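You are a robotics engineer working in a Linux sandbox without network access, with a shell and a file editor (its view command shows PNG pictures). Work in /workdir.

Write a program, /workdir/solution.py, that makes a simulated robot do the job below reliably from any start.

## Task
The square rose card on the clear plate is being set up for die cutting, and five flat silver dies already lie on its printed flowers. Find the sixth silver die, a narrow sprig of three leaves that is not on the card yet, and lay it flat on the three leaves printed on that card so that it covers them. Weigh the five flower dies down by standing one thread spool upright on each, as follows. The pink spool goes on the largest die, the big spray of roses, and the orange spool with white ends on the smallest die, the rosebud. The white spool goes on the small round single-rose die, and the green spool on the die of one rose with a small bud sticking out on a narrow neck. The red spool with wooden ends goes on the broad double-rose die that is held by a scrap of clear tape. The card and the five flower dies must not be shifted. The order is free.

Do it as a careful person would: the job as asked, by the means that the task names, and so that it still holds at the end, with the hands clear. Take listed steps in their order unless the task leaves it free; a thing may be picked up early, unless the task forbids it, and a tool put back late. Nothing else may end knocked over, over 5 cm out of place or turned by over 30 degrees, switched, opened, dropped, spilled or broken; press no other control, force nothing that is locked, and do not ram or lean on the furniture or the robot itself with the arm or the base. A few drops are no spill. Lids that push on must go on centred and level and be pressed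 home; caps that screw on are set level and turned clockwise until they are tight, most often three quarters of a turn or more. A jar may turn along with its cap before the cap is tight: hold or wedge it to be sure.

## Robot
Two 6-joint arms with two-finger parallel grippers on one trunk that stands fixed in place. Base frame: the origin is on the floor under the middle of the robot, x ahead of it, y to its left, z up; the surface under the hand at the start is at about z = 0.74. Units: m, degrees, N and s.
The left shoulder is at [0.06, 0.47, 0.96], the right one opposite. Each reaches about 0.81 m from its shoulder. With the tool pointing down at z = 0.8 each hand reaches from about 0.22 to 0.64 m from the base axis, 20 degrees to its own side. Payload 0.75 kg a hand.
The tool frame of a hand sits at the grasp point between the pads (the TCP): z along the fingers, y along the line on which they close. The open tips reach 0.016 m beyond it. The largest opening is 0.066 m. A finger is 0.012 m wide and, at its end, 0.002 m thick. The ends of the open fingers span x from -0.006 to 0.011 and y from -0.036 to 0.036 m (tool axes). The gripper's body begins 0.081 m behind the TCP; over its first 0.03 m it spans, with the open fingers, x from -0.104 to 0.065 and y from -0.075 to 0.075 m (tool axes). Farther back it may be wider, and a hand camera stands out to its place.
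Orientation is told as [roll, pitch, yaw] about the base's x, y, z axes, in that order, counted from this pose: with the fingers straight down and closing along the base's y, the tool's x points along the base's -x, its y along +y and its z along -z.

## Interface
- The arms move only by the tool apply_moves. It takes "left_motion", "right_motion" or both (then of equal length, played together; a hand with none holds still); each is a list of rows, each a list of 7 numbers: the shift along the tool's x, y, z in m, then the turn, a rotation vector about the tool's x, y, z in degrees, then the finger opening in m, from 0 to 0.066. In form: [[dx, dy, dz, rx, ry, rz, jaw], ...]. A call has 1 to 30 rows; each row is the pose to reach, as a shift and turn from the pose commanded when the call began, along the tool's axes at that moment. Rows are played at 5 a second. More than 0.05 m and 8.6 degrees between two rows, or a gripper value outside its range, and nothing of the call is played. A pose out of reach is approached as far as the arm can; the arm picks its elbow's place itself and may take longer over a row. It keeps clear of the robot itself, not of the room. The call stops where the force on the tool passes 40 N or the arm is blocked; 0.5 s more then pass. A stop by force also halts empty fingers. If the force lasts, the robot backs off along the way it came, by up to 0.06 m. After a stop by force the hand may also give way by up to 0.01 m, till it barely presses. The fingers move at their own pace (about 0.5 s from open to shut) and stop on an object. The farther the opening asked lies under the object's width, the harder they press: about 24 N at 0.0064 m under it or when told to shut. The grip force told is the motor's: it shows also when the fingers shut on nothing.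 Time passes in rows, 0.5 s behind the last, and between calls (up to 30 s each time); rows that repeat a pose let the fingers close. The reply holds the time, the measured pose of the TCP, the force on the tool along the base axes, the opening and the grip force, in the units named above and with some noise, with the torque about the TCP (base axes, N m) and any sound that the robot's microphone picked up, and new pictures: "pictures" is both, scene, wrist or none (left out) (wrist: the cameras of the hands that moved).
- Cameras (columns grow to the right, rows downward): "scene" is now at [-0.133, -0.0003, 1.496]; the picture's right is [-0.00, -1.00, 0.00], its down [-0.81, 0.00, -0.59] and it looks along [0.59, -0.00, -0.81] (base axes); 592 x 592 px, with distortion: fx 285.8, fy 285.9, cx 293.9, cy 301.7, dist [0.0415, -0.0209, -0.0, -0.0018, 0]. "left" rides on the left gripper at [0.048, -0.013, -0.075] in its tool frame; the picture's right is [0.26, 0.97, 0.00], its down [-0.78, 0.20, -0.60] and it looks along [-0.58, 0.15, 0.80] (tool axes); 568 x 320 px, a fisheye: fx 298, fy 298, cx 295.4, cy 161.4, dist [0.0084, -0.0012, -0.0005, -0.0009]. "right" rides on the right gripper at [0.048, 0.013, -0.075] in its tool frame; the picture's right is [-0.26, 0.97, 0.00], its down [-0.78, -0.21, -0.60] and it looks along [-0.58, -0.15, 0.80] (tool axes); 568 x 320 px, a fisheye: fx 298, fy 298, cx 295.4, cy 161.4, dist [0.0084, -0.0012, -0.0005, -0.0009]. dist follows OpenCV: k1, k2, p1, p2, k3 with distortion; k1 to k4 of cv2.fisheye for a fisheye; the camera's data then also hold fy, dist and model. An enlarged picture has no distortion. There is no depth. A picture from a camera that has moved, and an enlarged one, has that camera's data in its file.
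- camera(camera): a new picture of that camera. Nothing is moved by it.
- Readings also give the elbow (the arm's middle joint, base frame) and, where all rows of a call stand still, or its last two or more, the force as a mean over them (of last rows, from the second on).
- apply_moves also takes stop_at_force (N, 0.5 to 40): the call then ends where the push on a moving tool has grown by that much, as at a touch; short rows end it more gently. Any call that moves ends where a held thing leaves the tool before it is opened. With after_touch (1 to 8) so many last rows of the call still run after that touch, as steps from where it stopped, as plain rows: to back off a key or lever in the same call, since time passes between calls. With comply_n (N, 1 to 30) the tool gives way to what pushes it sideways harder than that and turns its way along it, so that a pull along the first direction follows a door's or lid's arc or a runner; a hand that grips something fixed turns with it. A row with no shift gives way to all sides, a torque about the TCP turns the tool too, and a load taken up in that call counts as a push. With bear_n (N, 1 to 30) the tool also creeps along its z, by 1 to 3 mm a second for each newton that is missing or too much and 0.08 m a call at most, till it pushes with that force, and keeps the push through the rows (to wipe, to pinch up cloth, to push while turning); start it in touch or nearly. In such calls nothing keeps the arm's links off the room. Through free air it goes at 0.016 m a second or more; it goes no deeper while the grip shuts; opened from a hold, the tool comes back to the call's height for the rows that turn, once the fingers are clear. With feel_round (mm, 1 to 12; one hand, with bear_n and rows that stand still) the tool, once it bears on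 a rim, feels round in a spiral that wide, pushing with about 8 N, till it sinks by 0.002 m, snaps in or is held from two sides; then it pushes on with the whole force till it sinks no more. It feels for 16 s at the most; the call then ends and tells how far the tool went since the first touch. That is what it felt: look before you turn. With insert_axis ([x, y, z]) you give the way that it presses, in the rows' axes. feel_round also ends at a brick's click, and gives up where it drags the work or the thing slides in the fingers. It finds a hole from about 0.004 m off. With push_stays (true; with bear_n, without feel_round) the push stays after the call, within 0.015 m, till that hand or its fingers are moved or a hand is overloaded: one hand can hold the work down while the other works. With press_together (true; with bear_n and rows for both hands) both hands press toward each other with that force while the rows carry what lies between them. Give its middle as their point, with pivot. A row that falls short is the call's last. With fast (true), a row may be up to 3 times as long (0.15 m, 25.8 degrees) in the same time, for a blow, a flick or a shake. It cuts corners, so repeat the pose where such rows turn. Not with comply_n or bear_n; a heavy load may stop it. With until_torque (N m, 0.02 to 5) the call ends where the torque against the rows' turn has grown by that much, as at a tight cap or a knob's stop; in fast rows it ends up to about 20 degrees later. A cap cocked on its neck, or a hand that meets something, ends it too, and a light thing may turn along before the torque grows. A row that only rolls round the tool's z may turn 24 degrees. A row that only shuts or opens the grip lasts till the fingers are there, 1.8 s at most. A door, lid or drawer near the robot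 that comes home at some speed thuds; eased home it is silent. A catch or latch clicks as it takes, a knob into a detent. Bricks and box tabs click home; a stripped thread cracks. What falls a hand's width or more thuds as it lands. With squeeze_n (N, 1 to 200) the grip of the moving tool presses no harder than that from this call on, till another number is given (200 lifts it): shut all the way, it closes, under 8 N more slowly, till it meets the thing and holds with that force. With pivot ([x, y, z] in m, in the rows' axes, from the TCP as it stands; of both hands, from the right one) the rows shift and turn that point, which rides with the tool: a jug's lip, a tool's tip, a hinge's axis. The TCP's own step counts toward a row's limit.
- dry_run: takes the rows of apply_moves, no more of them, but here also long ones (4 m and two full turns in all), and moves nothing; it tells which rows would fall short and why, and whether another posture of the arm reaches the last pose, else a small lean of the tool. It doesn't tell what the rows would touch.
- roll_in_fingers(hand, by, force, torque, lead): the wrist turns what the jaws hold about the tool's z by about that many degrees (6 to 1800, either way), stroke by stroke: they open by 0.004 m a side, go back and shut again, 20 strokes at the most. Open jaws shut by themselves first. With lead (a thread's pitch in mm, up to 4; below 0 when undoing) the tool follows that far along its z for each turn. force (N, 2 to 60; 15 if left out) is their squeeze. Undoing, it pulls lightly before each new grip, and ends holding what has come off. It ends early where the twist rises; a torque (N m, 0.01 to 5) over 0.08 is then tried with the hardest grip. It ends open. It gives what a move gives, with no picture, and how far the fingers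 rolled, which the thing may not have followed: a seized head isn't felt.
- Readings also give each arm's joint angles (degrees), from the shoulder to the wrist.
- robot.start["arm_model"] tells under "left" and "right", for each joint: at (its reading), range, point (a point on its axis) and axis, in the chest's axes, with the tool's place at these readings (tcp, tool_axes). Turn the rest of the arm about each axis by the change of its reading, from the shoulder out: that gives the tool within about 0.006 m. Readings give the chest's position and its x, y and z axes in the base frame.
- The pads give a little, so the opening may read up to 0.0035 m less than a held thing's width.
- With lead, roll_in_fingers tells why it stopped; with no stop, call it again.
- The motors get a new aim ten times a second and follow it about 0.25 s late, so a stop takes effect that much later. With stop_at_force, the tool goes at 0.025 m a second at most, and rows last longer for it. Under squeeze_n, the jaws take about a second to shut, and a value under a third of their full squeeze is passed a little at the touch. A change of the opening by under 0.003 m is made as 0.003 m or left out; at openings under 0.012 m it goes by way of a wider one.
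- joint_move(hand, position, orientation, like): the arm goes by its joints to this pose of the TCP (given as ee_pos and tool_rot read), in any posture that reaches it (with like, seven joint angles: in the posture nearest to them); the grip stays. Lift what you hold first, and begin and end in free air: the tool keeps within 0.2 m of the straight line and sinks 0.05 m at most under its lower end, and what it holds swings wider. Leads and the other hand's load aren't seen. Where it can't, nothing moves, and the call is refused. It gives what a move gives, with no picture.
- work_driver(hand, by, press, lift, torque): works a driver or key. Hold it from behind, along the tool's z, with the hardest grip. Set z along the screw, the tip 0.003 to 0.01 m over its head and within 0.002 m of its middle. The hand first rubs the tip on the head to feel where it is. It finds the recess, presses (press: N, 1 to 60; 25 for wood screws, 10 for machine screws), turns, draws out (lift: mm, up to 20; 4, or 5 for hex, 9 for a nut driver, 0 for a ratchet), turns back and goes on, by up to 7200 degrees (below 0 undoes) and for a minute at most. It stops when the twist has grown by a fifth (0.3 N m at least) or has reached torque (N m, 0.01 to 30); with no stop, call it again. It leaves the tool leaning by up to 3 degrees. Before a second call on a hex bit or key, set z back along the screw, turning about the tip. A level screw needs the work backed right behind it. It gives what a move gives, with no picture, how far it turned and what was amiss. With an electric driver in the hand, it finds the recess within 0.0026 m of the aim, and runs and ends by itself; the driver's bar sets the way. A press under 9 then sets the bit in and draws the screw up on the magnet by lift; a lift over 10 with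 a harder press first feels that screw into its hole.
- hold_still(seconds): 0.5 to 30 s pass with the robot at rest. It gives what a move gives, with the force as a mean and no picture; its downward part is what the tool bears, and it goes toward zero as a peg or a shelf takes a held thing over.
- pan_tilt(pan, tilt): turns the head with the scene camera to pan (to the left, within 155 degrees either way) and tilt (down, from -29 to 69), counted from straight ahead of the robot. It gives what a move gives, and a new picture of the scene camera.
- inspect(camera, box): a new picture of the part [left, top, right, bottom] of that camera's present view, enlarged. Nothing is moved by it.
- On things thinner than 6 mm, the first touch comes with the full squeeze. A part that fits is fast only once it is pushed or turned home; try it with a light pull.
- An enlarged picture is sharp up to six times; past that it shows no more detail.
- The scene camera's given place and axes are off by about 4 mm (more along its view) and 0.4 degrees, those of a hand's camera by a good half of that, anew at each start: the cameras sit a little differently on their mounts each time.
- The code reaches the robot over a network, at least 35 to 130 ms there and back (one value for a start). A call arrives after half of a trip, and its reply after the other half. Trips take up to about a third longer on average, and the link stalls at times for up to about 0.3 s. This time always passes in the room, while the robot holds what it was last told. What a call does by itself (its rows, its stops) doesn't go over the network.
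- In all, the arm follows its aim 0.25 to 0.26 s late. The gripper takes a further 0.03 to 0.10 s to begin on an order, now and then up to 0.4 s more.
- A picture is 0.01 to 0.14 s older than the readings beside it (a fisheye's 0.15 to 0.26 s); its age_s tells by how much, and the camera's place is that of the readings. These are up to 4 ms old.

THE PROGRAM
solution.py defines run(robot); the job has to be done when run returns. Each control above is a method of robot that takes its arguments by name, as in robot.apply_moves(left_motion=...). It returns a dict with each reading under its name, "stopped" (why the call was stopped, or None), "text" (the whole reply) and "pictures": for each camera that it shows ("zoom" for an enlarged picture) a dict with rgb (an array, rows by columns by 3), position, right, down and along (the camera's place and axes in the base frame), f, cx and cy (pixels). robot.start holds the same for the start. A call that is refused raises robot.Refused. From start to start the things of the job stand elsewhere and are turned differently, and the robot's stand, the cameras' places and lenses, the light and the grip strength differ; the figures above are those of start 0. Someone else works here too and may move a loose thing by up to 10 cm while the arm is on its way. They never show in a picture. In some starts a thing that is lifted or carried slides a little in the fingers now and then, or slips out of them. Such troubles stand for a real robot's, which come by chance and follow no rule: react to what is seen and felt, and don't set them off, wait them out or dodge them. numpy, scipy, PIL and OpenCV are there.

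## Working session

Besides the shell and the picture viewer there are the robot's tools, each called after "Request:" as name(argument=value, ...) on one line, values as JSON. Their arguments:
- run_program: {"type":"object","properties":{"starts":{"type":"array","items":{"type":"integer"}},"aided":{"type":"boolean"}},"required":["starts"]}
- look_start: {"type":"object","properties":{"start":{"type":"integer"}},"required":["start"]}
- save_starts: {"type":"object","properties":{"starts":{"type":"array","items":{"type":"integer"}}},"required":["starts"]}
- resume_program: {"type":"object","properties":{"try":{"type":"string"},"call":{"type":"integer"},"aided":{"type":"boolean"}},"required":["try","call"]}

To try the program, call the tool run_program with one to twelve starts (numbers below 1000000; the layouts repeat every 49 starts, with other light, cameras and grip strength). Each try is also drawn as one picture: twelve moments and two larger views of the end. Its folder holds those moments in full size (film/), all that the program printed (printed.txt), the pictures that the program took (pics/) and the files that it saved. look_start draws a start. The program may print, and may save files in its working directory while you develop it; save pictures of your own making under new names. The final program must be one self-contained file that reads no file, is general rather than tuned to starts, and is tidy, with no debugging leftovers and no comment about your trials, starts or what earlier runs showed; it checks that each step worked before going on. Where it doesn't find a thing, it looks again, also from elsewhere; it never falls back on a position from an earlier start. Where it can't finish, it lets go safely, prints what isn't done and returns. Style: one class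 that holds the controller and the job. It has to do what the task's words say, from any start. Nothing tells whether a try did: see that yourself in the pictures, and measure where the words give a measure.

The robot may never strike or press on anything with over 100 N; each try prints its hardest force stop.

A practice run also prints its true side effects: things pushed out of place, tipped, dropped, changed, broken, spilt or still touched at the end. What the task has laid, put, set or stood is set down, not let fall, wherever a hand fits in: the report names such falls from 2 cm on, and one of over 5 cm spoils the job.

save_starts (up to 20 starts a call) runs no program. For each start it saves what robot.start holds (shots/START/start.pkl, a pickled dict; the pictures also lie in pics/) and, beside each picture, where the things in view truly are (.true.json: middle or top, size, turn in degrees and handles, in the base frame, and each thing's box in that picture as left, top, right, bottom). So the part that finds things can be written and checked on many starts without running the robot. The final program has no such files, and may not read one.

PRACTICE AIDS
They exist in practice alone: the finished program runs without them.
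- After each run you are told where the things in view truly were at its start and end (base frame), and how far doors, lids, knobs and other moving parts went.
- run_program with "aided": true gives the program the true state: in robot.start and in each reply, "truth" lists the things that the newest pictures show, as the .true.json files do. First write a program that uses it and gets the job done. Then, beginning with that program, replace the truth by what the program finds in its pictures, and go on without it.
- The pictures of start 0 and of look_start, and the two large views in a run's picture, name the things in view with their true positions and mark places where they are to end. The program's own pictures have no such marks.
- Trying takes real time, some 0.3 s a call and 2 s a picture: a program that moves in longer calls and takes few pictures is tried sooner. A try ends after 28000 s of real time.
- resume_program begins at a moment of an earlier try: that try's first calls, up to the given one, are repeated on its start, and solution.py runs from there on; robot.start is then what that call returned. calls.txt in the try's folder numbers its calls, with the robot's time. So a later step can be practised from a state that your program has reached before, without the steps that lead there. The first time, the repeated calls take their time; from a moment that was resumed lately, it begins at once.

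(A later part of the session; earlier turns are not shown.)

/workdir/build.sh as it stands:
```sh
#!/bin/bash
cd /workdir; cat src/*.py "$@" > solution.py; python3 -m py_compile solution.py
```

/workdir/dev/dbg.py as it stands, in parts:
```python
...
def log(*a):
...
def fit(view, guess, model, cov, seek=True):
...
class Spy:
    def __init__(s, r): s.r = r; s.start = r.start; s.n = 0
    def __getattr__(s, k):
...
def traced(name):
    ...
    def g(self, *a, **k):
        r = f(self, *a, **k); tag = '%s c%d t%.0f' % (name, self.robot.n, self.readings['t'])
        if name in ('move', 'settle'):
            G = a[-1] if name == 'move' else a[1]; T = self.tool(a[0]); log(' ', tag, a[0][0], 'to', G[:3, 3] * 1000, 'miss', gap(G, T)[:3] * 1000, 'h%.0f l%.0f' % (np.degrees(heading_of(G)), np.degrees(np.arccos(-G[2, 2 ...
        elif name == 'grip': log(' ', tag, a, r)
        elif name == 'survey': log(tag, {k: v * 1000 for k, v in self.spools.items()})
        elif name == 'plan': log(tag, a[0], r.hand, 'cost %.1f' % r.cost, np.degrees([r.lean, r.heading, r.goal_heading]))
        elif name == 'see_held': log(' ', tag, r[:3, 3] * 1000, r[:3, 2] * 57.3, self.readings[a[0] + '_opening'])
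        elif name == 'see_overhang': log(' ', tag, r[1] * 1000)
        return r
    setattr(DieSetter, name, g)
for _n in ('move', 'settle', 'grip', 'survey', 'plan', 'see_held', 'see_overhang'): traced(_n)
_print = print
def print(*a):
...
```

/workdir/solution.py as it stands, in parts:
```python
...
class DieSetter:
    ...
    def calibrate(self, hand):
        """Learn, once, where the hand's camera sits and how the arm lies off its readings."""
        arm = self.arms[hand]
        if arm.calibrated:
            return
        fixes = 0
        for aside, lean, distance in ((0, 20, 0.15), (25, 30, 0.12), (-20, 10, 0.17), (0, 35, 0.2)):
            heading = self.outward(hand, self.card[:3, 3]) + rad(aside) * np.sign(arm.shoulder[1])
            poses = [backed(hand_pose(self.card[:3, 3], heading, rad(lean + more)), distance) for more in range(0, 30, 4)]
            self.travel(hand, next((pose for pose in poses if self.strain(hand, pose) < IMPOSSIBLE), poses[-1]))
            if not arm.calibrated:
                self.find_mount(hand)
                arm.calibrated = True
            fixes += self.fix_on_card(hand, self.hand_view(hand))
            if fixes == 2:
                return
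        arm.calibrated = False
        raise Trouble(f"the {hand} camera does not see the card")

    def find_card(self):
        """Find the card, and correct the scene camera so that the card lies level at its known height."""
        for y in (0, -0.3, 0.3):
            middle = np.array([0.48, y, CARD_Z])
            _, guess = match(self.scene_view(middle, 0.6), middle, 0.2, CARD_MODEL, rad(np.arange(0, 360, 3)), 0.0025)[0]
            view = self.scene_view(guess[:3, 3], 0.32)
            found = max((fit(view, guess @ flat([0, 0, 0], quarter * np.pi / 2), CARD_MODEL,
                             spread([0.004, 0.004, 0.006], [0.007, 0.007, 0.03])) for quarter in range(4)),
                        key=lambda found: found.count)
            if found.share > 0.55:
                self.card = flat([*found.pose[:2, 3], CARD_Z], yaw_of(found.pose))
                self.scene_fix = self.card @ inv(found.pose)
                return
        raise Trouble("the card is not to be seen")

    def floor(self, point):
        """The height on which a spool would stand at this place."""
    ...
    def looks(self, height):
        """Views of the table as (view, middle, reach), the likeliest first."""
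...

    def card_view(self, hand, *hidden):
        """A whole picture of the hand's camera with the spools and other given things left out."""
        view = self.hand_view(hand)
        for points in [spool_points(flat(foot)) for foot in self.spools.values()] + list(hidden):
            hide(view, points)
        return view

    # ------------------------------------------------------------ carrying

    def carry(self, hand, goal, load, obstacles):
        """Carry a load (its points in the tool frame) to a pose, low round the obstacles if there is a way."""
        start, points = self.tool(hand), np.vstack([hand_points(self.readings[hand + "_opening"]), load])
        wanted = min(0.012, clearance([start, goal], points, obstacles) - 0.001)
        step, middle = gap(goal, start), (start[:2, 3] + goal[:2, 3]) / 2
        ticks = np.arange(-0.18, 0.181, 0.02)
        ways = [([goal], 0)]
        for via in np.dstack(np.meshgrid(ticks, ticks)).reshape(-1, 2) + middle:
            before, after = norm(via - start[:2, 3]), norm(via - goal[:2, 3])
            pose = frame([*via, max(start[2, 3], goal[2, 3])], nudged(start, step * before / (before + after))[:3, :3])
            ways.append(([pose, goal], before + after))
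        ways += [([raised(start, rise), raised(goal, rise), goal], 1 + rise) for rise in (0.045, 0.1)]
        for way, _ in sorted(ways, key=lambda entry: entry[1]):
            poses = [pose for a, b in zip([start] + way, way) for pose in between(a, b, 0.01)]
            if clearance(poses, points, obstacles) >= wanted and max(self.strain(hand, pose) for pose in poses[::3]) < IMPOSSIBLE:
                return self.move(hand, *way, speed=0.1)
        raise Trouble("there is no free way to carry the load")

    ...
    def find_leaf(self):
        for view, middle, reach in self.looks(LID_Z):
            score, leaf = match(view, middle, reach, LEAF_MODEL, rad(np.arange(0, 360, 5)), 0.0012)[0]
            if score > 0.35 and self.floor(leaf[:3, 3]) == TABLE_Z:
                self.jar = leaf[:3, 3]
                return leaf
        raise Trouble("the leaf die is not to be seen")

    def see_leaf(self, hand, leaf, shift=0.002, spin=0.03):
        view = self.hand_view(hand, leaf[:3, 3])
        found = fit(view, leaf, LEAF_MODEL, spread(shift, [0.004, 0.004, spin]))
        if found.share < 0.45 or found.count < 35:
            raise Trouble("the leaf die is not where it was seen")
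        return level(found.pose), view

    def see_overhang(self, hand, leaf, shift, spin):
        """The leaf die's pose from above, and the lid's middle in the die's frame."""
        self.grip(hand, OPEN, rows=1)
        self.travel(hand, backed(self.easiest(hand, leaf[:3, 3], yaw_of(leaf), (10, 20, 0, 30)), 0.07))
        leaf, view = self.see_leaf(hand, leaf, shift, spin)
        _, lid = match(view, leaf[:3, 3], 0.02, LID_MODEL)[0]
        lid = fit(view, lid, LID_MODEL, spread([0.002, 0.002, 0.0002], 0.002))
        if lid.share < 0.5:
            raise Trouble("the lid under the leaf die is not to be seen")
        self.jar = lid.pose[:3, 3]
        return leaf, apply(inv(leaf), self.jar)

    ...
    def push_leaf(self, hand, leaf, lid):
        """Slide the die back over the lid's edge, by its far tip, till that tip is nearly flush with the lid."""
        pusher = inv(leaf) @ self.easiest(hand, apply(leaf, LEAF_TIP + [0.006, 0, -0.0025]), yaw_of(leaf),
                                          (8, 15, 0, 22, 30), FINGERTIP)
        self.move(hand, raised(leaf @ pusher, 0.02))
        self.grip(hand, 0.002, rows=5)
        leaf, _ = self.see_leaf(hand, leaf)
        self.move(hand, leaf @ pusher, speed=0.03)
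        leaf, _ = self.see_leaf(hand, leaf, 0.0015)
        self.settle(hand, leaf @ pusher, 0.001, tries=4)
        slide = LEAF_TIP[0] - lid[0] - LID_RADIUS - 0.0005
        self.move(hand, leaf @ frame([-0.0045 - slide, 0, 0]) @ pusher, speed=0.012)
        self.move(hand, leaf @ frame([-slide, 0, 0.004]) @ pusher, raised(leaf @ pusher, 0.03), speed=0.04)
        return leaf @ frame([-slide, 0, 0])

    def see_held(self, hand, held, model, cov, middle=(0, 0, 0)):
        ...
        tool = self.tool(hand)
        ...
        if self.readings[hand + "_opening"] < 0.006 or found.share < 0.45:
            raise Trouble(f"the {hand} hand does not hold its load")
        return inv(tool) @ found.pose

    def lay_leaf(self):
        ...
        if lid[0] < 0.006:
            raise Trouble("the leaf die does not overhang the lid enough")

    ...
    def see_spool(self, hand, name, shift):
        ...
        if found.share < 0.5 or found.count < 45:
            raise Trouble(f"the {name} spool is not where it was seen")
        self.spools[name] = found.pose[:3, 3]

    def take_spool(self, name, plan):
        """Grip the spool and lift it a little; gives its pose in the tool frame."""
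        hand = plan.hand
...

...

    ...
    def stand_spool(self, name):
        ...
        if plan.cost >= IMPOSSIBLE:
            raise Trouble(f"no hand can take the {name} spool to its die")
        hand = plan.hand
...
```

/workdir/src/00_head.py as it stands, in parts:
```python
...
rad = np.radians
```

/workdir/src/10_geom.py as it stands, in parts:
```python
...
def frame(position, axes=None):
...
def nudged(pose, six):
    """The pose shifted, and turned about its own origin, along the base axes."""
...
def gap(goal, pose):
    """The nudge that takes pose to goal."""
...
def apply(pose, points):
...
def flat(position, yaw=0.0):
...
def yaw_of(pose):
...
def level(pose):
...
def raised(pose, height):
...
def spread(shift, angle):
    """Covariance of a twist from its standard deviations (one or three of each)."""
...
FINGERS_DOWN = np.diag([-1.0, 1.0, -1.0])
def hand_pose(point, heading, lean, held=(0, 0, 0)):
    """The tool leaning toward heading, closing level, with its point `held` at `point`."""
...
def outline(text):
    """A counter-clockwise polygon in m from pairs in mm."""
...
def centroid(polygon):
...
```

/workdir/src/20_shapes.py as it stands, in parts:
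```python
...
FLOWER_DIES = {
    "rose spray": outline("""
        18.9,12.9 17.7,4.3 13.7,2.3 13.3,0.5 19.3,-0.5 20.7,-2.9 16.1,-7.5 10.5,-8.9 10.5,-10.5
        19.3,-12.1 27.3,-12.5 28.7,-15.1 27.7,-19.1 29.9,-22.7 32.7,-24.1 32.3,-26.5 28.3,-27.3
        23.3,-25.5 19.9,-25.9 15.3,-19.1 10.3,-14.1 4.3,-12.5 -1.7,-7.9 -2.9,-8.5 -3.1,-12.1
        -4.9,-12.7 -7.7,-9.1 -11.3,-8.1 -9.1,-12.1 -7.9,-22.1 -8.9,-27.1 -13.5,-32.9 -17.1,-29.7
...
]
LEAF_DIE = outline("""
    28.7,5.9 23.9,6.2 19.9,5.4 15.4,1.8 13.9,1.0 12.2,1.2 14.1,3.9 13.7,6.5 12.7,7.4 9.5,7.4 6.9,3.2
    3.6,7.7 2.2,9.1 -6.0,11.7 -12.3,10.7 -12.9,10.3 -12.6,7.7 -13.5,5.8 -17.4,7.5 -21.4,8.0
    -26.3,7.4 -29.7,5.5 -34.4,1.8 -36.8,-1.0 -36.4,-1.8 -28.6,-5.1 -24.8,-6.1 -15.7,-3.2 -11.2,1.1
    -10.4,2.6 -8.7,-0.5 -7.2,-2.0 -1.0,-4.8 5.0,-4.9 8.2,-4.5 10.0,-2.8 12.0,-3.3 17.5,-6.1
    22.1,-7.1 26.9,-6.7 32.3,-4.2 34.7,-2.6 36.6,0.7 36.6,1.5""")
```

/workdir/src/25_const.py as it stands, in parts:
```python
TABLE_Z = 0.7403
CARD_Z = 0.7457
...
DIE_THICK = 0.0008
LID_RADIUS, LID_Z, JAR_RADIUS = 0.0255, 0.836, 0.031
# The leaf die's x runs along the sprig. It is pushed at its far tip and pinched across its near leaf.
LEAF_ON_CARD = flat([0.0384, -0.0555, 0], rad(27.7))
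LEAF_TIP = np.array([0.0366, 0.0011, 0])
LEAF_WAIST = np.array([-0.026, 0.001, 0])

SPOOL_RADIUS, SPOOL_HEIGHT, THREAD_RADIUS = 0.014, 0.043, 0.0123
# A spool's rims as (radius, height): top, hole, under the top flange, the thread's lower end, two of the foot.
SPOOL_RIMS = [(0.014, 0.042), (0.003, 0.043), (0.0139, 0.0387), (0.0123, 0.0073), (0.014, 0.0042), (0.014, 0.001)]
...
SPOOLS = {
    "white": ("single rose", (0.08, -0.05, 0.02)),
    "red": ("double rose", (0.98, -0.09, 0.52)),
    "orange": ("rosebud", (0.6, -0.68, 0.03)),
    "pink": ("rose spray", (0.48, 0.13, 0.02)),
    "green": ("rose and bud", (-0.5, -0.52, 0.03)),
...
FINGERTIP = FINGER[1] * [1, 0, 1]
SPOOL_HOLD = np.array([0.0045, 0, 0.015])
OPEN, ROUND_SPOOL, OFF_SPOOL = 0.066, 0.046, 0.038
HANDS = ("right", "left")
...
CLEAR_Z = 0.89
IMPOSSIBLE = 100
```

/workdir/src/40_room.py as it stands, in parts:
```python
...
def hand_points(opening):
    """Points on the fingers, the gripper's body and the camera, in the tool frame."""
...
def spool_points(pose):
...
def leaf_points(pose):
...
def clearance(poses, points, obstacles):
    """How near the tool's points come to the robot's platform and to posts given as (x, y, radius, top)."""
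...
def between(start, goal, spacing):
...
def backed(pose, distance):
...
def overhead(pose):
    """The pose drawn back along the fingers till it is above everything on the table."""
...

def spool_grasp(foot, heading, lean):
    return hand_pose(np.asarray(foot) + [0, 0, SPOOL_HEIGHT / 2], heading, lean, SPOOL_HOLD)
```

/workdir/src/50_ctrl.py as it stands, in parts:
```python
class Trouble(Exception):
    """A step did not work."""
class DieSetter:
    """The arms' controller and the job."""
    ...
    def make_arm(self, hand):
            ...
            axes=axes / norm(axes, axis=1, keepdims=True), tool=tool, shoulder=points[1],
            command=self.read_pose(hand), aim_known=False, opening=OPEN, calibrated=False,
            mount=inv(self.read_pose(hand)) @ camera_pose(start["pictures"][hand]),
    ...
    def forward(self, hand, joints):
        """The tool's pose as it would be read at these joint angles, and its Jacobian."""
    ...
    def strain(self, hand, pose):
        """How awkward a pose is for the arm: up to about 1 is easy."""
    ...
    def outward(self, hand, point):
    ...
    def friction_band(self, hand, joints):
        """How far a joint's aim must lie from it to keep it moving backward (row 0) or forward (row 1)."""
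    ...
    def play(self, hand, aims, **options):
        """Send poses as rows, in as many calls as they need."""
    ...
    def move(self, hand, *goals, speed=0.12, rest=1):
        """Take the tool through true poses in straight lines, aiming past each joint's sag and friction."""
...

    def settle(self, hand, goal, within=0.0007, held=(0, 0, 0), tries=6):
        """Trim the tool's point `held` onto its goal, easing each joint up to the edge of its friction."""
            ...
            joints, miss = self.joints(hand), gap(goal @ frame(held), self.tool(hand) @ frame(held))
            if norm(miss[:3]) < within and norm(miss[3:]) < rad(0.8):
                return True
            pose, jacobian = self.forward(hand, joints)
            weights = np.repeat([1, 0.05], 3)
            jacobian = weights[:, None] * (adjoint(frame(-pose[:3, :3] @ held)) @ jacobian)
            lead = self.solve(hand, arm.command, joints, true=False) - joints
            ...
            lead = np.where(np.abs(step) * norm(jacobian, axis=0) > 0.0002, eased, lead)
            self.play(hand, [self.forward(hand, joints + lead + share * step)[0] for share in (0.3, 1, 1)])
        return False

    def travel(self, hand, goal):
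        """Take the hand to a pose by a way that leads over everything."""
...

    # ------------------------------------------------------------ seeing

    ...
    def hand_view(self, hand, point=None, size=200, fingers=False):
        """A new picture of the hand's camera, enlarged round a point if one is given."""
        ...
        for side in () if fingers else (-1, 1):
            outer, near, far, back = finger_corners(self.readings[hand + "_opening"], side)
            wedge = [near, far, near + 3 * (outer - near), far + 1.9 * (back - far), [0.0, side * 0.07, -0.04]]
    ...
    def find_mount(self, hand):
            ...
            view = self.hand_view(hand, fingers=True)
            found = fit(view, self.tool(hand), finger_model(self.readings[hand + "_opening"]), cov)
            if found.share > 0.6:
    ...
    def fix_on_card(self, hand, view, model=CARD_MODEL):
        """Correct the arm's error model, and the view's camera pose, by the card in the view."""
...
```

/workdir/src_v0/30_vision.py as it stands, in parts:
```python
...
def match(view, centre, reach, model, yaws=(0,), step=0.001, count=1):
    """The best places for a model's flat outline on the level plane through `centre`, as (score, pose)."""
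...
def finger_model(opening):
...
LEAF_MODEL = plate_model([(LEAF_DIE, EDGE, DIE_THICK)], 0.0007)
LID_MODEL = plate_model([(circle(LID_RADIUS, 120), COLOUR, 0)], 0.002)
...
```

```bash
cd /workdir && cp -r src src_v1 && python3 - <<'E'
import re
s=open('src/20_shapes.py').read()
i=s.index('LEAF_DIE = outline')
s=s[:i]+'''LEAF_DIE = outline("""
    -26.5,-5.0 -24.1,-5.2 -15.9,-2.8 -10.2,2.8 -8.0,-1.3 -0.9,-4.7 7.0,-4.3 10.9,-2.9 18.6,-6.7
    26.8,-6.5 33.5,-3.8 36.4,0.8 28.5,5.4 26.4,5.9 19.4,5.2 13.9,0.9 11.0,0.8 13.8,4.2 12.9,7.1
    9.4,7.1 6.5,2.4 3.4,7.7 2.2,9.1 -5.8,11.5 -12.8,10.6 -12.5,7.4 -13.4,5.8 -18.8,7.9 -24.9,7.7
    -26.7,7.3 -32.6,3.3 -36.7,-0.8""")
'''
open('src/20_shapes.py','w').write(s)

s=open('src/25_const.py').read()
s=s.replace('''LEAF_ON_CARD = flat([0.0384, -0.0555, 0], rad(27.7))
LEAF_TIP = np.array([0.0366, 0.0011, 0])
LEAF_WAIST = np.array([-0.026, 0.001, 0])
''','''LEAF = "leaf"
LEAF_ON_CARD = flat([0.0384, -0.0555, 0], rad(28))
LEAF_TIP = np.array([0.0364, 0.0005, 0])
LEAF_PINCH = flat([-0.0258, 0.0006, -0.0024], rad(13))
''')
s=s.replace('IMPOSSIBLE = 100\n','IMPOSSIBLE = 100\nTRIES = 6\n')
open('src/25_const.py','w').write(s)

s=open('src/40_room.py').read()
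i=s.index('def spool_grasp')
s=s[:i]+'''def spool_hold(lean):
    """An upright spool's pose in the frame of a tool that leans so. Its x is the tool's heading."""
    return inv(hand_pose(SPOOL_MIDDLE, 0, lean, SPOOL_HOLD))


def leaf_miss(pose, goal):
    """How far the leaf die's outline lies from its goal at the worst, seen from above."""
    return norm(leaf_points(pose)[:, :2] - leaf_points(goal)[:, :2], axis=1).max()
'''
open('src/40_room.py','w').write(s)
s=open('src/25_const.py').read()
s=s.replace('''# A spool's rims''','''SPOOL_MIDDLE = np.array([0, 0, SPOOL_HEIGHT / 2])
# A spool's rims''')
open('src/25_const.py','w').write(s)

s=open('src/50_ctrl.py').read()
s=s.replace("opening=OPEN, calibrated=False,","opening=OPEN, calibrated=False, taken_at=None,")
s=s.replace('''    def settle(self, hand, goal, within=0.0007, held=(0, 0, 0), tries=6):''','''    def settle(self, hand, goal, across, upright, held=(0, 0, 0), tries=4):''')
s=s.replace('''            if norm(miss[:3]) < within and norm(miss[3:]) < rad(0.8):
                return True''','''            if norm(miss[:2]) < across and abs(miss[2]) < upright and norm(miss[3:]) < rad(1):
                return''')
s=s.replace('''            weights = np.repeat([1, 0.05], 3)
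''','''            weights = np.array([1, 1, across / upright, 0.05, 0.05, 0.05])
''')
s=s.replace('''share in (0.3, 1, 1)])
        return False
''','''share in (0.3, 1, 1)])
''')
i=s.index('    def travel'); j=s.index('    # ------------------------------------------------------------ seeing')
s=s[:i]+'''    def still_aim(self, hand):
        """The aim that leaves every joint in the middle of its friction, so that the tool keeps still."""
        joints = self.joints(hand)
        return self.forward(hand, joints + self.friction_band(hand, joints).mean(0))[0]

    def reset_aim(self, hand):
        """Rows count from the arm's aim, which is unknown at first and after a stop. A joint move sets it."""
        arm, aim = self.arms[hand], self.still_aim(hand)
        angles = Rotation.from_matrix(aim[:3, :3] @ FINGERS_DOWN).as_euler("xyz", degrees=True)
        self.readings = self.robot.joint_move(hand=hand, position=aim[:3, 3].tolist(), orientation=angles.tolist(),
                                              like=self.readings[hand + "_joint angles"])
        arm.command, arm.aim_known = aim, True

    def travel(self, hand, goal):
        """Take the hand to a pose by a way that leads over everything."""
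        if not self.arms[hand].aim_known:
            self.move(hand, overhead(self.tool(hand)))
            self.reset_aim(hand)
        self.move(hand, overhead(self.tool(hand)), overhead(goal), goal, speed=0.18)

    def park(self, hand):
        """Take the hand clear of the work and out of the scene camera's way."""
        pose = hand_pose([0.32, 0.78 * self.arms[hand].shoulder[1], 1.0], 0.5 * self.outward(hand, [0.32, 0]), 0)
        if norm(gap(pose, self.tool(hand))) > 0.1:
            self.travel(hand, pose)

    def grip(self, hand, opening, rows=4, **options):
        """Open or shut the fingers with the tool held still."""
        self.arms[hand].opening = float(opening)
        self.play(hand, [self.still_aim(hand)] * rows, **options)

    def opening(self, hand):
        return self.readings[hand + "_opening"]

'''+s[j:]
s=s.replace('self.readings[hand + "_opening"], side)','self.opening(hand), side)').replace('finger_model(self.readings[hand + "_opening"])','finger_model(self.opening(hand))')
open('src/50_ctrl.py','w').write(s)

s=open('src/60_job.py').read()
s=s.replace("fixes += self.fix_on_card(hand, self.hand_view(hand))","fixes += self.fix_on_card(hand, self.card_view(hand))")
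i=s.index('    # ------------------------------------------------------------ carrying')
open('src/55_look.py','w').write('\n'+s[:i].lstrip('\n').join(['','']) if False else '\n'+s[:i].rstrip('\n')+'\n')
E
cat > src/60_job.py <<'E'

    # ------------------------------------------------------------ holding

    def shut_on(self, hand, pose, force):
        """Grip the thing that lies at `pose`; gives that pose in the tool frame."""
        self.arms[hand].taken_at = self.tool(hand)
        self.grip(hand, 0, rows=6, squeeze_n=force)
        return inv(self.tool(hand)) @ pose

    def see_held(self, hand, held, model, middle=(0, 0, 0)):
        """Where the thing in the fingers now lies in the tool frame; it may have slid."""
        if self.opening(hand) < 0.006:
            raise Trouble(f"the {hand} hand does not hold its load")
        tool = self.tool(hand)
        view = self.hand_view(hand, apply(tool @ held, middle), 230)
        stayed, slid = (fit(view, tool @ held, model, cov) for cov in (spread(0.0013, 0.03), spread(0.004, 0.12)))
        found = slid if slid.count > 1.1 * stayed.count + 3 else stayed
        if found.share < 0.45:
            raise Trouble(f"the {hand} camera does not see the load")
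        return inv(tool) @ found.pose

    def carry(self, hand, goal, load, obstacles):
        """Carry a load (its points in the tool frame) to a pose, low round the obstacles if there is a way."""
        start, points = self.tool(hand), np.vstack([hand_points(self.opening(hand)), load])
        wanted = min(0.012, clearance([start, goal], points, obstacles) - 0.001)
        step, middle = gap(goal, start), (start[:2, 3] + goal[:2, 3]) / 2
        ticks = np.arange(-0.18, 0.181, 0.02)
        ways = [([goal], 0)]
        for via in np.dstack(np.meshgrid(ticks, ticks)).reshape(-1, 2) + middle:
            before, after = norm(via - start[:2, 3]), norm(via - goal[:2, 3])
            pose = frame([*via, max(start[2, 3], goal[2, 3])], nudged(start, step * before / (before + after))[:3, :3])
            ways.append(([pose, goal], before + after))
        ways += [([raised(start, rise), raised(goal, rise), goal], 1 + rise) for rise in (0.045, 0.1)]
        for way, _ in sorted(ways, key=lambda entry: entry[1]):
            poses = [pose for a, b in zip([start] + way, way) for pose in between(a, b, 0.01)]
            if (clearance(poses, points, obstacles) >= wanted
                    and max(self.strain(hand, pose) for pose in poses[::3]) < IMPOSSIBLE):
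                return self.move(hand, *way, speed=0.1)
        raise Trouble("there is no free way to carry the load")

    def lower(self, hand, pose, held, across, upright):
        """Bring the tool's point `held` over its place in `pose`, then straight down."""
        self.settle(hand, raised(pose, 0.004), across, 0.003, held)
        self.move(hand, pose, speed=0.01)
        self.settle(hand, pose, 1.3 * across, upright, held)

    def release(self, hand, opening):
        self.arms[hand].taken_at = None
        self.grip(hand, opening)

    def put_back(self, hand):
        """Set down what the hand still holds where it was taken."""
        place = self.arms[hand].taken_at
        if place is not None:
            self.grip(hand, 0)
            if self.opening(hand) > 0.006:
                self.travel(hand, raised(place, 0.015))
                self.move(hand, raised(place, 0.002), speed=0.02)
                self.release(hand, self.opening(hand) + 0.014)
            self.arms[hand].taken_at = None

    # ------------------------------------------------------------ the leaf die

    def find_leaf(self):
        for view, middle, reach in self.looks(LID_Z):
            score, leaf = match(view, middle, reach, LEAF_MODEL, rad(np.arange(0, 360, 5)), 0.0012)[0]
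            if score > 0.35 and self.floor(leaf[:3, 3]) == TABLE_Z:
                self.jar = leaf[:3, 3]
                return leaf
        raise Trouble("the leaf die is not to be seen")

    def see_leaf(self, hand, leaf, shift=0.002, spin=0.03):
        view = self.hand_view(hand, leaf[:3, 3])
        found = fit(view, leaf, LEAF_MODEL, spread([shift, shift, 0.6 * shift], [0.004, 0.004, spin]))
        if found.share < 0.45 or found.count < 35:
            raise Trouble("the leaf die is not where it was seen")
        return level(found.pose), view

    def see_overhang(self, hand, leaf, shift, spin):
        """The leaf die's pose from above, and the lid's middle in the die's frame."""
        self.arms[hand].opening = OPEN
        self.travel(hand, backed(self.easiest(hand, leaf, (10, 20, 0, 30)), 0.07))
        leaf, view = self.see_leaf(hand, leaf, shift, spin)
        _, lid = match(view, leaf[:3, 3], 0.02, LID_MODEL)[0]
        lid = fit(view, lid, LID_MODEL, spread([0.002, 0.002, 0.0002], 0.002))
        if lid.share < 0.45:
            raise Trouble("the lid under the leaf die is not to be seen")
        self.jar = lid.pose[:3, 3]
        return leaf, apply(inv(leaf), self.jar)

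    def easiest(self, hand, spot, leans):
        """An easy pose with the fingertips at `spot` and heading along its x; early leans (degrees) are preferred."""
        poses = [hand_pose(spot[:3, 3], yaw_of(spot), rad(lean), FINGERTIP) for lean in leans]
        costs = [max(self.strain(hand, pose), self.strain(hand, overhead(pose))) for pose in poses]
        if min(costs) >= IMPOSSIBLE:
            raise Trouble(f"the {hand} arm cannot reach {np.round(spot[:3, 3], 3)}")
        return poses[np.argmin(costs + 0.12 * np.arange(len(costs)))]

    def push_leaf(self, hand, leaf, lid):
        """Slide the die back over the lid's edge, by its far tip, till that tip is nearly flush with the lid."""
        pusher = inv(leaf) @ self.easiest(hand, leaf @ frame(LEAF_TIP + [0.006, 0, -0.0025]), (8, 15, 0, 22, 30))
        self.move(hand, raised(leaf @ pusher, 0.02))
        self.grip(hand, 0.002, rows=5)
        leaf, _ = self.see_leaf(hand, leaf)
        self.move(hand, leaf @ pusher, speed=0.03)
        leaf, _ = self.see_leaf(hand, leaf, 0.001)
        self.settle(hand, leaf @ pusher, 0.001, 0.001)
        slide = LEAF_TIP[0] - lid[0] - LID_RADIUS - 0.0005
        self.move(hand, leaf @ frame([-0.0045 - slide, 0, 0]) @ pusher, speed=0.012)
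        self.move(hand, leaf @ frame([-slide, 0, 0.004]) @ pusher, raised(leaf @ pusher, 0.03), speed=0.04)
        return leaf @ frame([-slide, 0, 0])

    def take_leaf(self, hand, leaf, pincher):
        """Make the die overhang, pinch it and lift it; gives its pose in the tool frame."""
        leaf, lid = self.see_overhang(hand, leaf, 0.005, 0.06)
        for _ in range(3):
            if lid[0] < 0.008:
                leaf, lid = self.see_overhang(hand, self.push_leaf(hand, leaf, lid), 0.003, 0.1)
        if lid[0] < 0.006:
            raise Trouble("the leaf die does not overhang the lid enough")
        self.arms[hand].opening = 0.024
        for height in (0.02, 0.005):
            self.move(hand, raised(leaf @ pincher, height), speed=0.06)
            leaf, _ = self.see_leaf(hand, leaf, 0.0012)
        self.lower(hand, leaf @ pincher, FINGERTIP, 0.001, 0.001)
        held = self.shut_on(hand, leaf, 12)
        self.move(hand, leaf @ frame([-0.004, 0, 0.012]) @ pincher, speed=0.03)
        return self.see_held(hand, held, LEAF_MODEL)

    def leaf_pose(self, held, height):
        """The tool's pose with the die level over the print, and die and fingertips `height` above the card."""
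        pose = self.card @ LEAF_ON_CARD @ inv(held)
        return raised(pose, max(CARD_Z - apply(pose, FINGERTIP)[2], 0) + height)

    def lay_leaf(self):
        leaf, goal = self.find_leaf(), self.card @ LEAF_ON_CARD
        hand = min(HANDS, key=lambda hand: norm(leaf[:3, 3] - self.arms[hand].shoulder))
        self.calibrate(hand)
        held = self.take_leaf(hand, leaf, inv(goal) @ self.easiest(hand, goal @ LEAF_PINCH, range(22, 40, 2)))
        self.move(hand, self.leaf_pose(held, LID_Z - CARD_Z + 0.01), speed=0.1)
        for height in (0.03, 0.008):
            self.move(hand, self.leaf_pose(held, height), speed=0.08)
            held = self.see_held(hand, held, LEAF_MODEL)
            self.fix_on_card(hand, self.card_view(hand, leaf_points(self.tool(hand) @ held)))
        self.move(hand, self.leaf_pose(held, 0.003), speed=0.01)
        for _ in range(4):
            self.settle(hand, self.leaf_pose(held, 0.003), 0.0008, 0.0015, held[:3, 3])
            held = self.see_held(hand, held, LEAF_MODEL)
            if leaf_miss(self.tool(hand) @ held, goal) < 0.0015:
                break
        self.release(hand, self.opening(hand) + 0.006)
        self.move(hand, raised(self.tool(hand), 0.02), speed=0.04)
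        self.arms[hand].opening = OPEN
        self.move(hand, backed(self.tool(hand), 0.04))
        self.fix_on_card(hand, self.card_view(hand))
        found = fit(self.hand_view(hand, goal[:3, 3]), goal, LEAF_MODEL, spread([0.003, 0.003, 0.0003], [0.003, 0.003, 0.06]))
        self.leaf_laid = found.share > 0.45 and leaf_miss(found.pose, goal) < 0.005

    # ------------------------------------------------------------ the spools

    def goal_of(self, name):
        return apply(self.card, [*centroid(FLOWER_DIES[SPOOLS[name][0]]), DIE_THICK])

    def stands(self, name):
        return name in self.spools and norm(self.spools[name] - self.goal_of(name)) < 0.005

    def best_heading(self, hand, foot, held, opening, obstacles):
        """The cost and heading of the best way to have the fingers round a spool that stands at `foot`."""
        points, choices = hand_points(opening), [(IMPOSSIBLE, 0)]
        for heading in self.outward(hand, foot) + rad(np.arange(-120, 121, 10)):
            pose = flat(foot, heading) @ inv(held)
            cost = max(self.strain(hand, pose), self.strain(hand, overhead(pose)))
            if cost < min(choices)[0]:
                room = clearance(between(overhead(pose), pose, 0.02), points, obstacles)
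                choices.append((cost + (IMPOSSIBLE if room < 0.002 else (0.012 / room) ** 2), heading))
        return min(choices)

    def plan(self, foot, goal, obstacles):
        """The easiest way for one hand to take a spool from `foot` to `goal`."""
        plans = []
        for hand in HANDS:
            for lean in rad(np.arange(6, 39, 4)):
                held = spool_hold(lean)
                take, heading = self.best_heading(hand, foot, held, ROUND_SPOOL, obstacles)
                leave, _ = self.best_heading(hand, goal, held, OFF_SPOOL, obstacles)
                cost = take + leave + ((lean - rad(16)) / rad(12)) ** 2
                plans.append(SimpleNamespace(cost=cost, hand=hand, held=held, heading=heading, goal=goal))
        return min(plans, key=lambda plan: plan.cost)

    def route(self, name):
        """A plan straight to the spool's die or, where that is awkward, to a free place on the way."""
        foot, goal, obstacles = self.spools[name], self.goal_of(name), self.obstacles(name)
        best = self.plan(foot, goal, obstacles)
        least = best.cost
        for y in np.arange(-0.15, 0.151, 0.03) if least > RELAY_COST + 3 else ():
            stop = np.array([*apply(self.card, [RELAY_X, y, 0])[:2], TABLE_Z])
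            if all(norm(stop[:2] - post[:2]) > 0.06 for post in obstacles):
                first = self.plan(foot, stop, obstacles)
                cost = first.cost + self.plan(stop, goal, obstacles).cost + RELAY_COST
                if cost < least:
                    best, least = first, cost
        if least >= IMPOSSIBLE:
            raise Trouble(f"no hand can take the {name} spool to its die")
        return best

    def see_spool(self, hand, name, shift):
        found = fit(self.hand_view(hand), flat(self.spools[name]), spool_model, spread(shift, 0.012))
        if found.share < 0.5 or found.count < 45:
            raise Trouble(f"the {name} spool is not where it was seen")
        self.spools[name] = found.pose[:3, 3]

    def take_spool(self, name, plan):
        """Grip the spool and lift it a little; gives its pose in the tool frame."""
        hand = plan.hand

        def grasp():
            return flat(self.spools[name], plan.heading) @ inv(plan.held)

        self.arms[hand].opening = OPEN
        self.travel(hand, backed(grasp(), 0.085))
        self.see_spool(hand, name, 0.005)
        self.arms[hand].opening = ROUND_SPOOL
        self.move(hand, backed(grasp(), 0.038), speed=0.08)
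        self.see_spool(hand, name, 0.002)
        self.move(hand, grasp(), speed=0.06)
        self.see_spool(hand, name, 0.002)
        self.settle(hand, grasp(), 0.0015, 0.0025, SPOOL_HOLD)
        foot = self.spools.pop(name)
        held = self.shut_on(hand, flat(foot, plan.heading), 20)
        self.move(hand, raised(self.tool(hand), CARD_Z + 0.014 - self.floor(foot)), speed=0.05)
        return self.see_held(hand, held, spool_model, SPOOL_MIDDLE)

    def spool_pose(self, hand, foot, held, height):
        """The tool's best pose with the held spool upright, `height` above `foot`."""
        cost, heading = self.best_heading(hand, foot, held, OFF_SPOOL, self.obstacles())
        if cost >= IMPOSSIBLE:
            raise Trouble(f"the {hand} hand cannot stand the spool upright as it lies in the fingers")
        return raised(flat(foot, heading), height) @ inv(held)

    def stand_spool(self, name):
        if name not in self.spools:
            raise Trouble(f"the {name} spool is not to be seen")
        plan = self.route(name)
        hand, goal = plan.hand, plan.goal
        self.calibrate(hand)
        held = self.take_spool(name, plan)
        pose = self.spool_pose(hand, goal, held, CARD_Z + 0.015 - goal[2])
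        self.carry(hand, pose, spool_points(held), self.obstacles())
        upright = flat(goal + [0, 0, 0.0025], yaw_of(pose @ held))
        held = self.see_held(hand, held, spool_model, SPOOL_MIDDLE)
        self.fix_on_card(hand, self.card_view(hand, spool_points(self.tool(hand) @ held)))
        self.move(hand, raised(upright, 0.004) @ inv(held), speed=0.03)
        held = self.see_held(hand, held, spool_model, SPOOL_MIDDLE)
        self.lower(hand, upright @ inv(held), held[:3, 3], 0.0013, 0.002)
        self.release(hand, OFF_SPOOL)
        self.spools[name] = goal
        self.move(hand, backed(self.tool(hand), 0.05), speed=0.06)
        self.see_spool(hand, name, 0.002)

    # ------------------------------------------------------------ the job

    def attempt(self, step, *arguments):
        try:
            step(*arguments)
        except (Trouble, self.robot.Refused) as trouble:
            print(trouble)
            return False
        return True

    def undone(self):
        return [LEAF] * (not self.leaf_laid) + [name for name in SPOOLS if not self.stands(name)]

    def run(self):
        tries = dict.fromkeys([LEAF, *SPOOLS], TRIES)
        ready = any(self.attempt(self.find_card) for _ in range(3))
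        while ready:
            self.attempt(self.survey)
            name = next((name for name in self.undone() if tries[name]), None)
            if name is None:
                break
            tries[name] -= 1
            if not (self.attempt(self.lay_leaf) if name == LEAF else self.attempt(self.stand_spool, name)):
                for hand in HANDS:
                    self.attempt(self.put_back, hand)
        for name in self.undone():
            print("Not done:", "the leaf die is not on its print" if name == LEAF
                  else f"the {name} spool does not stand on the {SPOOLS[name][0]} die")


def run(robot):
    DieSetter(robot).run()
E
python3 - <<'E'
s=open('/workdir/src/55_look.py').read()
s=s.replace('''known height."""
        for y in''','''known height."""
        for hand in HANDS:
            self.park(hand)
        for y in''')
open('/workdir/src/55_look.py','w').write(s)
s=open('/workdir/src/25_const.py').read()
s=s.replace('TRIES = 6\n','RELAY_X, RELAY_COST = -0.172, 3\nTRIES = 6\n')
open('/workdir/src/25_const.py','w').write(s)
s=open('/workdir/dev/dbg.py').read()
s=s.replace("s.start = r.start; s.n = 0","s.start = r.start; s.n = 0; s.Refused = r.Refused")
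s=s.replace("elif name == 'grip': log(' ', tag, a, r)","elif name == 'grip': log(' ', tag, a, self.opening(a[0]))")
s=s.replace("elif name == 'plan': log(tag, a[0], r.hand, 'cost %.1f' % r.cost, np.degrees([r.lean, r.heading, r.goal_heading]))","elif name == 'route': log(tag, a[0], r.hand, 'cost %.1f' % r.cost, np.degrees([np.arccos(-r.held[2, 2]), r.heading]), r.goal * 1000)")
s=s.replace("'survey', 'plan',","'survey', 'route',")
s=s.replace("log(tag, {k: v * 1000 for k, v in self.spools.items()})","log(tag, ' '.join('%s(%.0f,%.0f)' % (k[0], *v[:2] * 1000) for k, v in self.spools.items()))")
open('/workdir/dev/dbg.py','w').write(s)
E
head -5 src/55_look.py; tail -3 src/50_ctrl.py; ./build.sh dev/dbg.py; cat dev/t16.py
```

```text
    def calibrate(self, hand):
        """Learn, once, where the hand's camera sits and how the arm lies off its readings."""
        arm = self.arms[hand]
        arm.error = arm.error - arm.cov @ terms.T @ (found.info + inv(cov)) @ found.twist
        view.camera = self.tool(hand) @ arm.mount
        return True
import sys,glob,json; sys.path[:0]=['/workdir','/workdir/dev']
from solution import *
class R: pass
for n in range(49):
    r=R(); r.start=pickle.load(open(f'shots/{n}/start.pkl','rb')); r.n=0; j=DieSetter(r)
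    T=json.load(open(glob.glob(f'shots/{n}/pics/*scene.true.json')[0])); T=T if isinstance(T,list) else T['things']
    pr=np.array([t for t in T if t['name'].startswith('leaves')][0]['top']); c=pr+[-0.0364,0.0568,0]; c[2]=CARD_Z; j.card=flat(c,rad(-2)); j.jar=pr+[-0.005,-0.194,0]
    S=[np.r_[t['centre'][:2],TABLE_Z] for t in T if t['name']=='thread spool']; j.spools=dict(zip(['pink','green','red','white','orange'],S)); o=[]; t0=time.time()
    goal=j.card@LEAF_ON_CARD; P=j.easiest('right',apply(goal,LEAF_WAIST),yaw_of(goal),range(22,40,2),FINGERTIP)
    for k in SPOOLS:
        p=j.plan(k,j.spools[k],j.goal_of(k)); o.append('%s %5.1f l%2.0f'%(p.hand[0],p.cost,np.degrees(p.lean))); j.spools[k]=p.goal
    print(n,c[:2]*1000,'leaf %.0f'%np.degrees(np.arccos(-P[2,2])),' | '.join(o),'%.1fs'%(time.time()-t0))
```

```bash
cd /workdir && cat > dev/t16.py <<'E'
import sys,glob,json; sys.path[:0]=['/workdir','/workdir/dev']
from solution import *
import builtins
class R: pass
for n in map(int,sys.argv[1:]) if sys.argv[1:] else range(49):
    r=R(); r.start=pickle.load(open(f'shots/{n}/start.pkl','rb')); r.n=0; j=DieSetter(r)
    T=json.load(open(glob.glob(f'shots/{n}/pics/*scene.true.json')[0])); T=T if isinstance(T,list) else T['things']
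    pr=np.array([t for t in T if t['name'].startswith('leaves')][0]['top']); c=pr+[-0.0364,0.0568,0]; c[2]=CARD_Z; j.card=flat(c,rad(-2)); j.jar=pr+[-0.005,-0.194,0]
    S=[np.r_[t['centre'][:2],TABLE_Z] for t in T if t['name']=='thread spool']; j.spools=dict(zip(['pink','green','red','white','orange'],S)); o=[]; t0=time.time()
    goal=j.card@LEAF_ON_CARD; P=j.easiest('right',goal@LEAF_PINCH,range(22,40,2))
    Q=flat([*(pr+[-0.012,-0.2,0])[:2],LID_Z],rad(28))@inv(goal)@P
    for k in SPOOLS:
        while not j.stands(k):
            p=j.route(k); o.append('%s%s%4.1f l%2.0f'%(k[0].upper(),p.hand[0],p.cost,np.degrees(np.arccos(-p.held[2,2])))); j.spools[k]=p.goal
    if len(o)>5 or max(float(x[2:6]) for x in o)>5 or n<3: builtins.print(n,c[:2]*1000,'leaf %.0f %.1f %.1f'%(np.degrees(np.arccos(-P[2,2])),j.strain('right',P),j.strain('right',Q)),'|'.join(o),'%.1fs'%(time.time()-t0))
E
python3 dev/t16.py
```

```text
0 [488.6   0.8] leaf 22 0.2 0.5 Wl 4.6 l26|Rl 2.1 l14|Or 0.9 l14|Pl 1.9 l10|Gr 1.4 l10 0.7s
1 [488.6 -49.2] leaf 22 0.4 0.6 Wl 1.0 l10|Wr 0.4 l18|Rr 2.9 l22|Or 0.9 l14|Pl 2.3 l18|Gr 1.5 l10 2.2s
2 [438.6   0.8] leaf 22 0.4 0.7 Wr 1.6 l22|Rl 3.1 l18|Or 1.3 l14|Pl 3.0 l10|Gl 2.7 l18 1.1s
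8 [538.6  50.8] leaf 28 0.3 0.6 Wl 5.8 l30|Rl 1.7 l18|Or 2.0 l26|Pl 1.9 l10|Gl 1.1 l18 0.6s
15 [538.6 -49.2] leaf 22 0.2 0.5 Wl 3.1 l26|Wr 3.1 l22|Rl 6.2 l34|Or 0.5 l14|Pl 4.0 l26|Gr 1.3 l10 2.2s
21 [538.6  50.8] leaf 28 0.3 0.6 Wl 5.2 l30|Rl 1.7 l18|Or 2.3 l26|Pl 1.8 l10|Gl 1.1 l18 0.6s
25 [538.6 -49.2] leaf 22 0.2 0.5 Wl 0.8 l14|Wr 1.8 l22|Rl 6.2 l34|Or 0.8 l14|Pl 3.8 l26|Gr 1.2 l10 3.3s
28 [538.6 -49.2] leaf 22 0.2 0.5 Wl 0.4 l14|Wr 2.3 l22|Rl 6.3 l34|Or 1.1 l14|Pr 1.4 l22|Gr 1.1 l10 2.3s
35 [488.6 -49.2] leaf 22 0.4 0.6 Wl 0.8 l10|Wr 0.8 l14|Rr 2.8 l22|Or 0.9 l10|Pr 0.8 l14|Gr 2.1 l 6 1.0s
43 [488.6 -49.2] leaf 22 0.4 0.6 Wl 7.9 l38|Rl 3.0 l26|Or 0.7 l14|Pr 0.9 l14|Gr 1.5 l10 1.0s
46 [538.6  50.8] leaf 28 0.3 0.6 Wl 5.1 l30|Rl 1.4 l18|Ol 2.5 l26|Pl 1.6 l10|Gl 1.5 l22 0.6s
47 [488.6 -49.2] leaf 22 0.4 0.6 Wl 8.2 l38|Rl 2.9 l26|Or 0.7 l14|Pl 2.3 l18|Gr 1.5 l10 1.0s
```

```bash
cd /workdir && python3 - <<'E'
s=open('/workdir/src/60_job.py').read()
s=s.replace("for y in np.arange(-0.15, 0.151, 0.03) if least > RELAY_COST + 3 else ():","for y in np.arange(-0.16, 0.161, 0.02) if least > RELAY_COST + 3 else ():")
s=s.replace("post[:2]) > 0.06 for post","post[:2]) > 0.045 for post")
open('/workdir/src/60_job.py','w').write(s)
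E
./build.sh dev/dbg.py; python3 dev/t16.py 15 25 28 43 47
cat > dev/sum.py <<'E'
import sys,re,glob
for d in sys.argv[1:]:
    L=open(d+'/log.txt').read().splitlines()
    print('==',d,'calls',len(open(d+'/calls.txt').read().splitlines()))
    for l in L:
        if any(k in l for k in ('PRINT','STOPPED','SOUND')) or ('TRUE' in l and 'die' in l and 'leaf' not in l) or ('TRUE' in l and ('card' in l or 'lid' in l)): print('  ',l.strip()[:170])
E
```

```text
15 [538.6 -49.2] leaf 22 0.2 0.5 Wl 0.6 l14|Wr 1.9 l22|Rl 6.2 l34|Or 0.5 l14|Pl 4.0 l26|Gr 1.3 l10 5.3s
25 [538.6 -49.2] leaf 22 0.2 0.5 Wl 0.9 l14|Wr 1.8 l22|Rl 6.2 l34|Or 0.8 l14|Pl 3.8 l26|Gr 1.2 l10 7.5s
28 [538.6 -49.2] leaf 22 0.2 0.5 Wl 0.6 l14|Wr 1.9 l22|Rl 6.3 l34|Or 1.1 l14|Pr 1.4 l22|Gr 1.1 l10 4.7s
43 [488.6 -49.2] leaf 22 0.4 0.6 Wl 0.9 l10|Wr 1.2 l18|Rl 3.0 l26|Or 0.7 l14|Pr 0.9 l14|Gr 1.5 l10 2.4s
47 [488.6 -49.2] leaf 22 0.4 0.6 Wl 1.8 l10|Wr 0.5 l18|Rl 2.9 l26|Or 0.7 l14|Pl 2.3 l18|Gr 1.5 l10 2.3s
```

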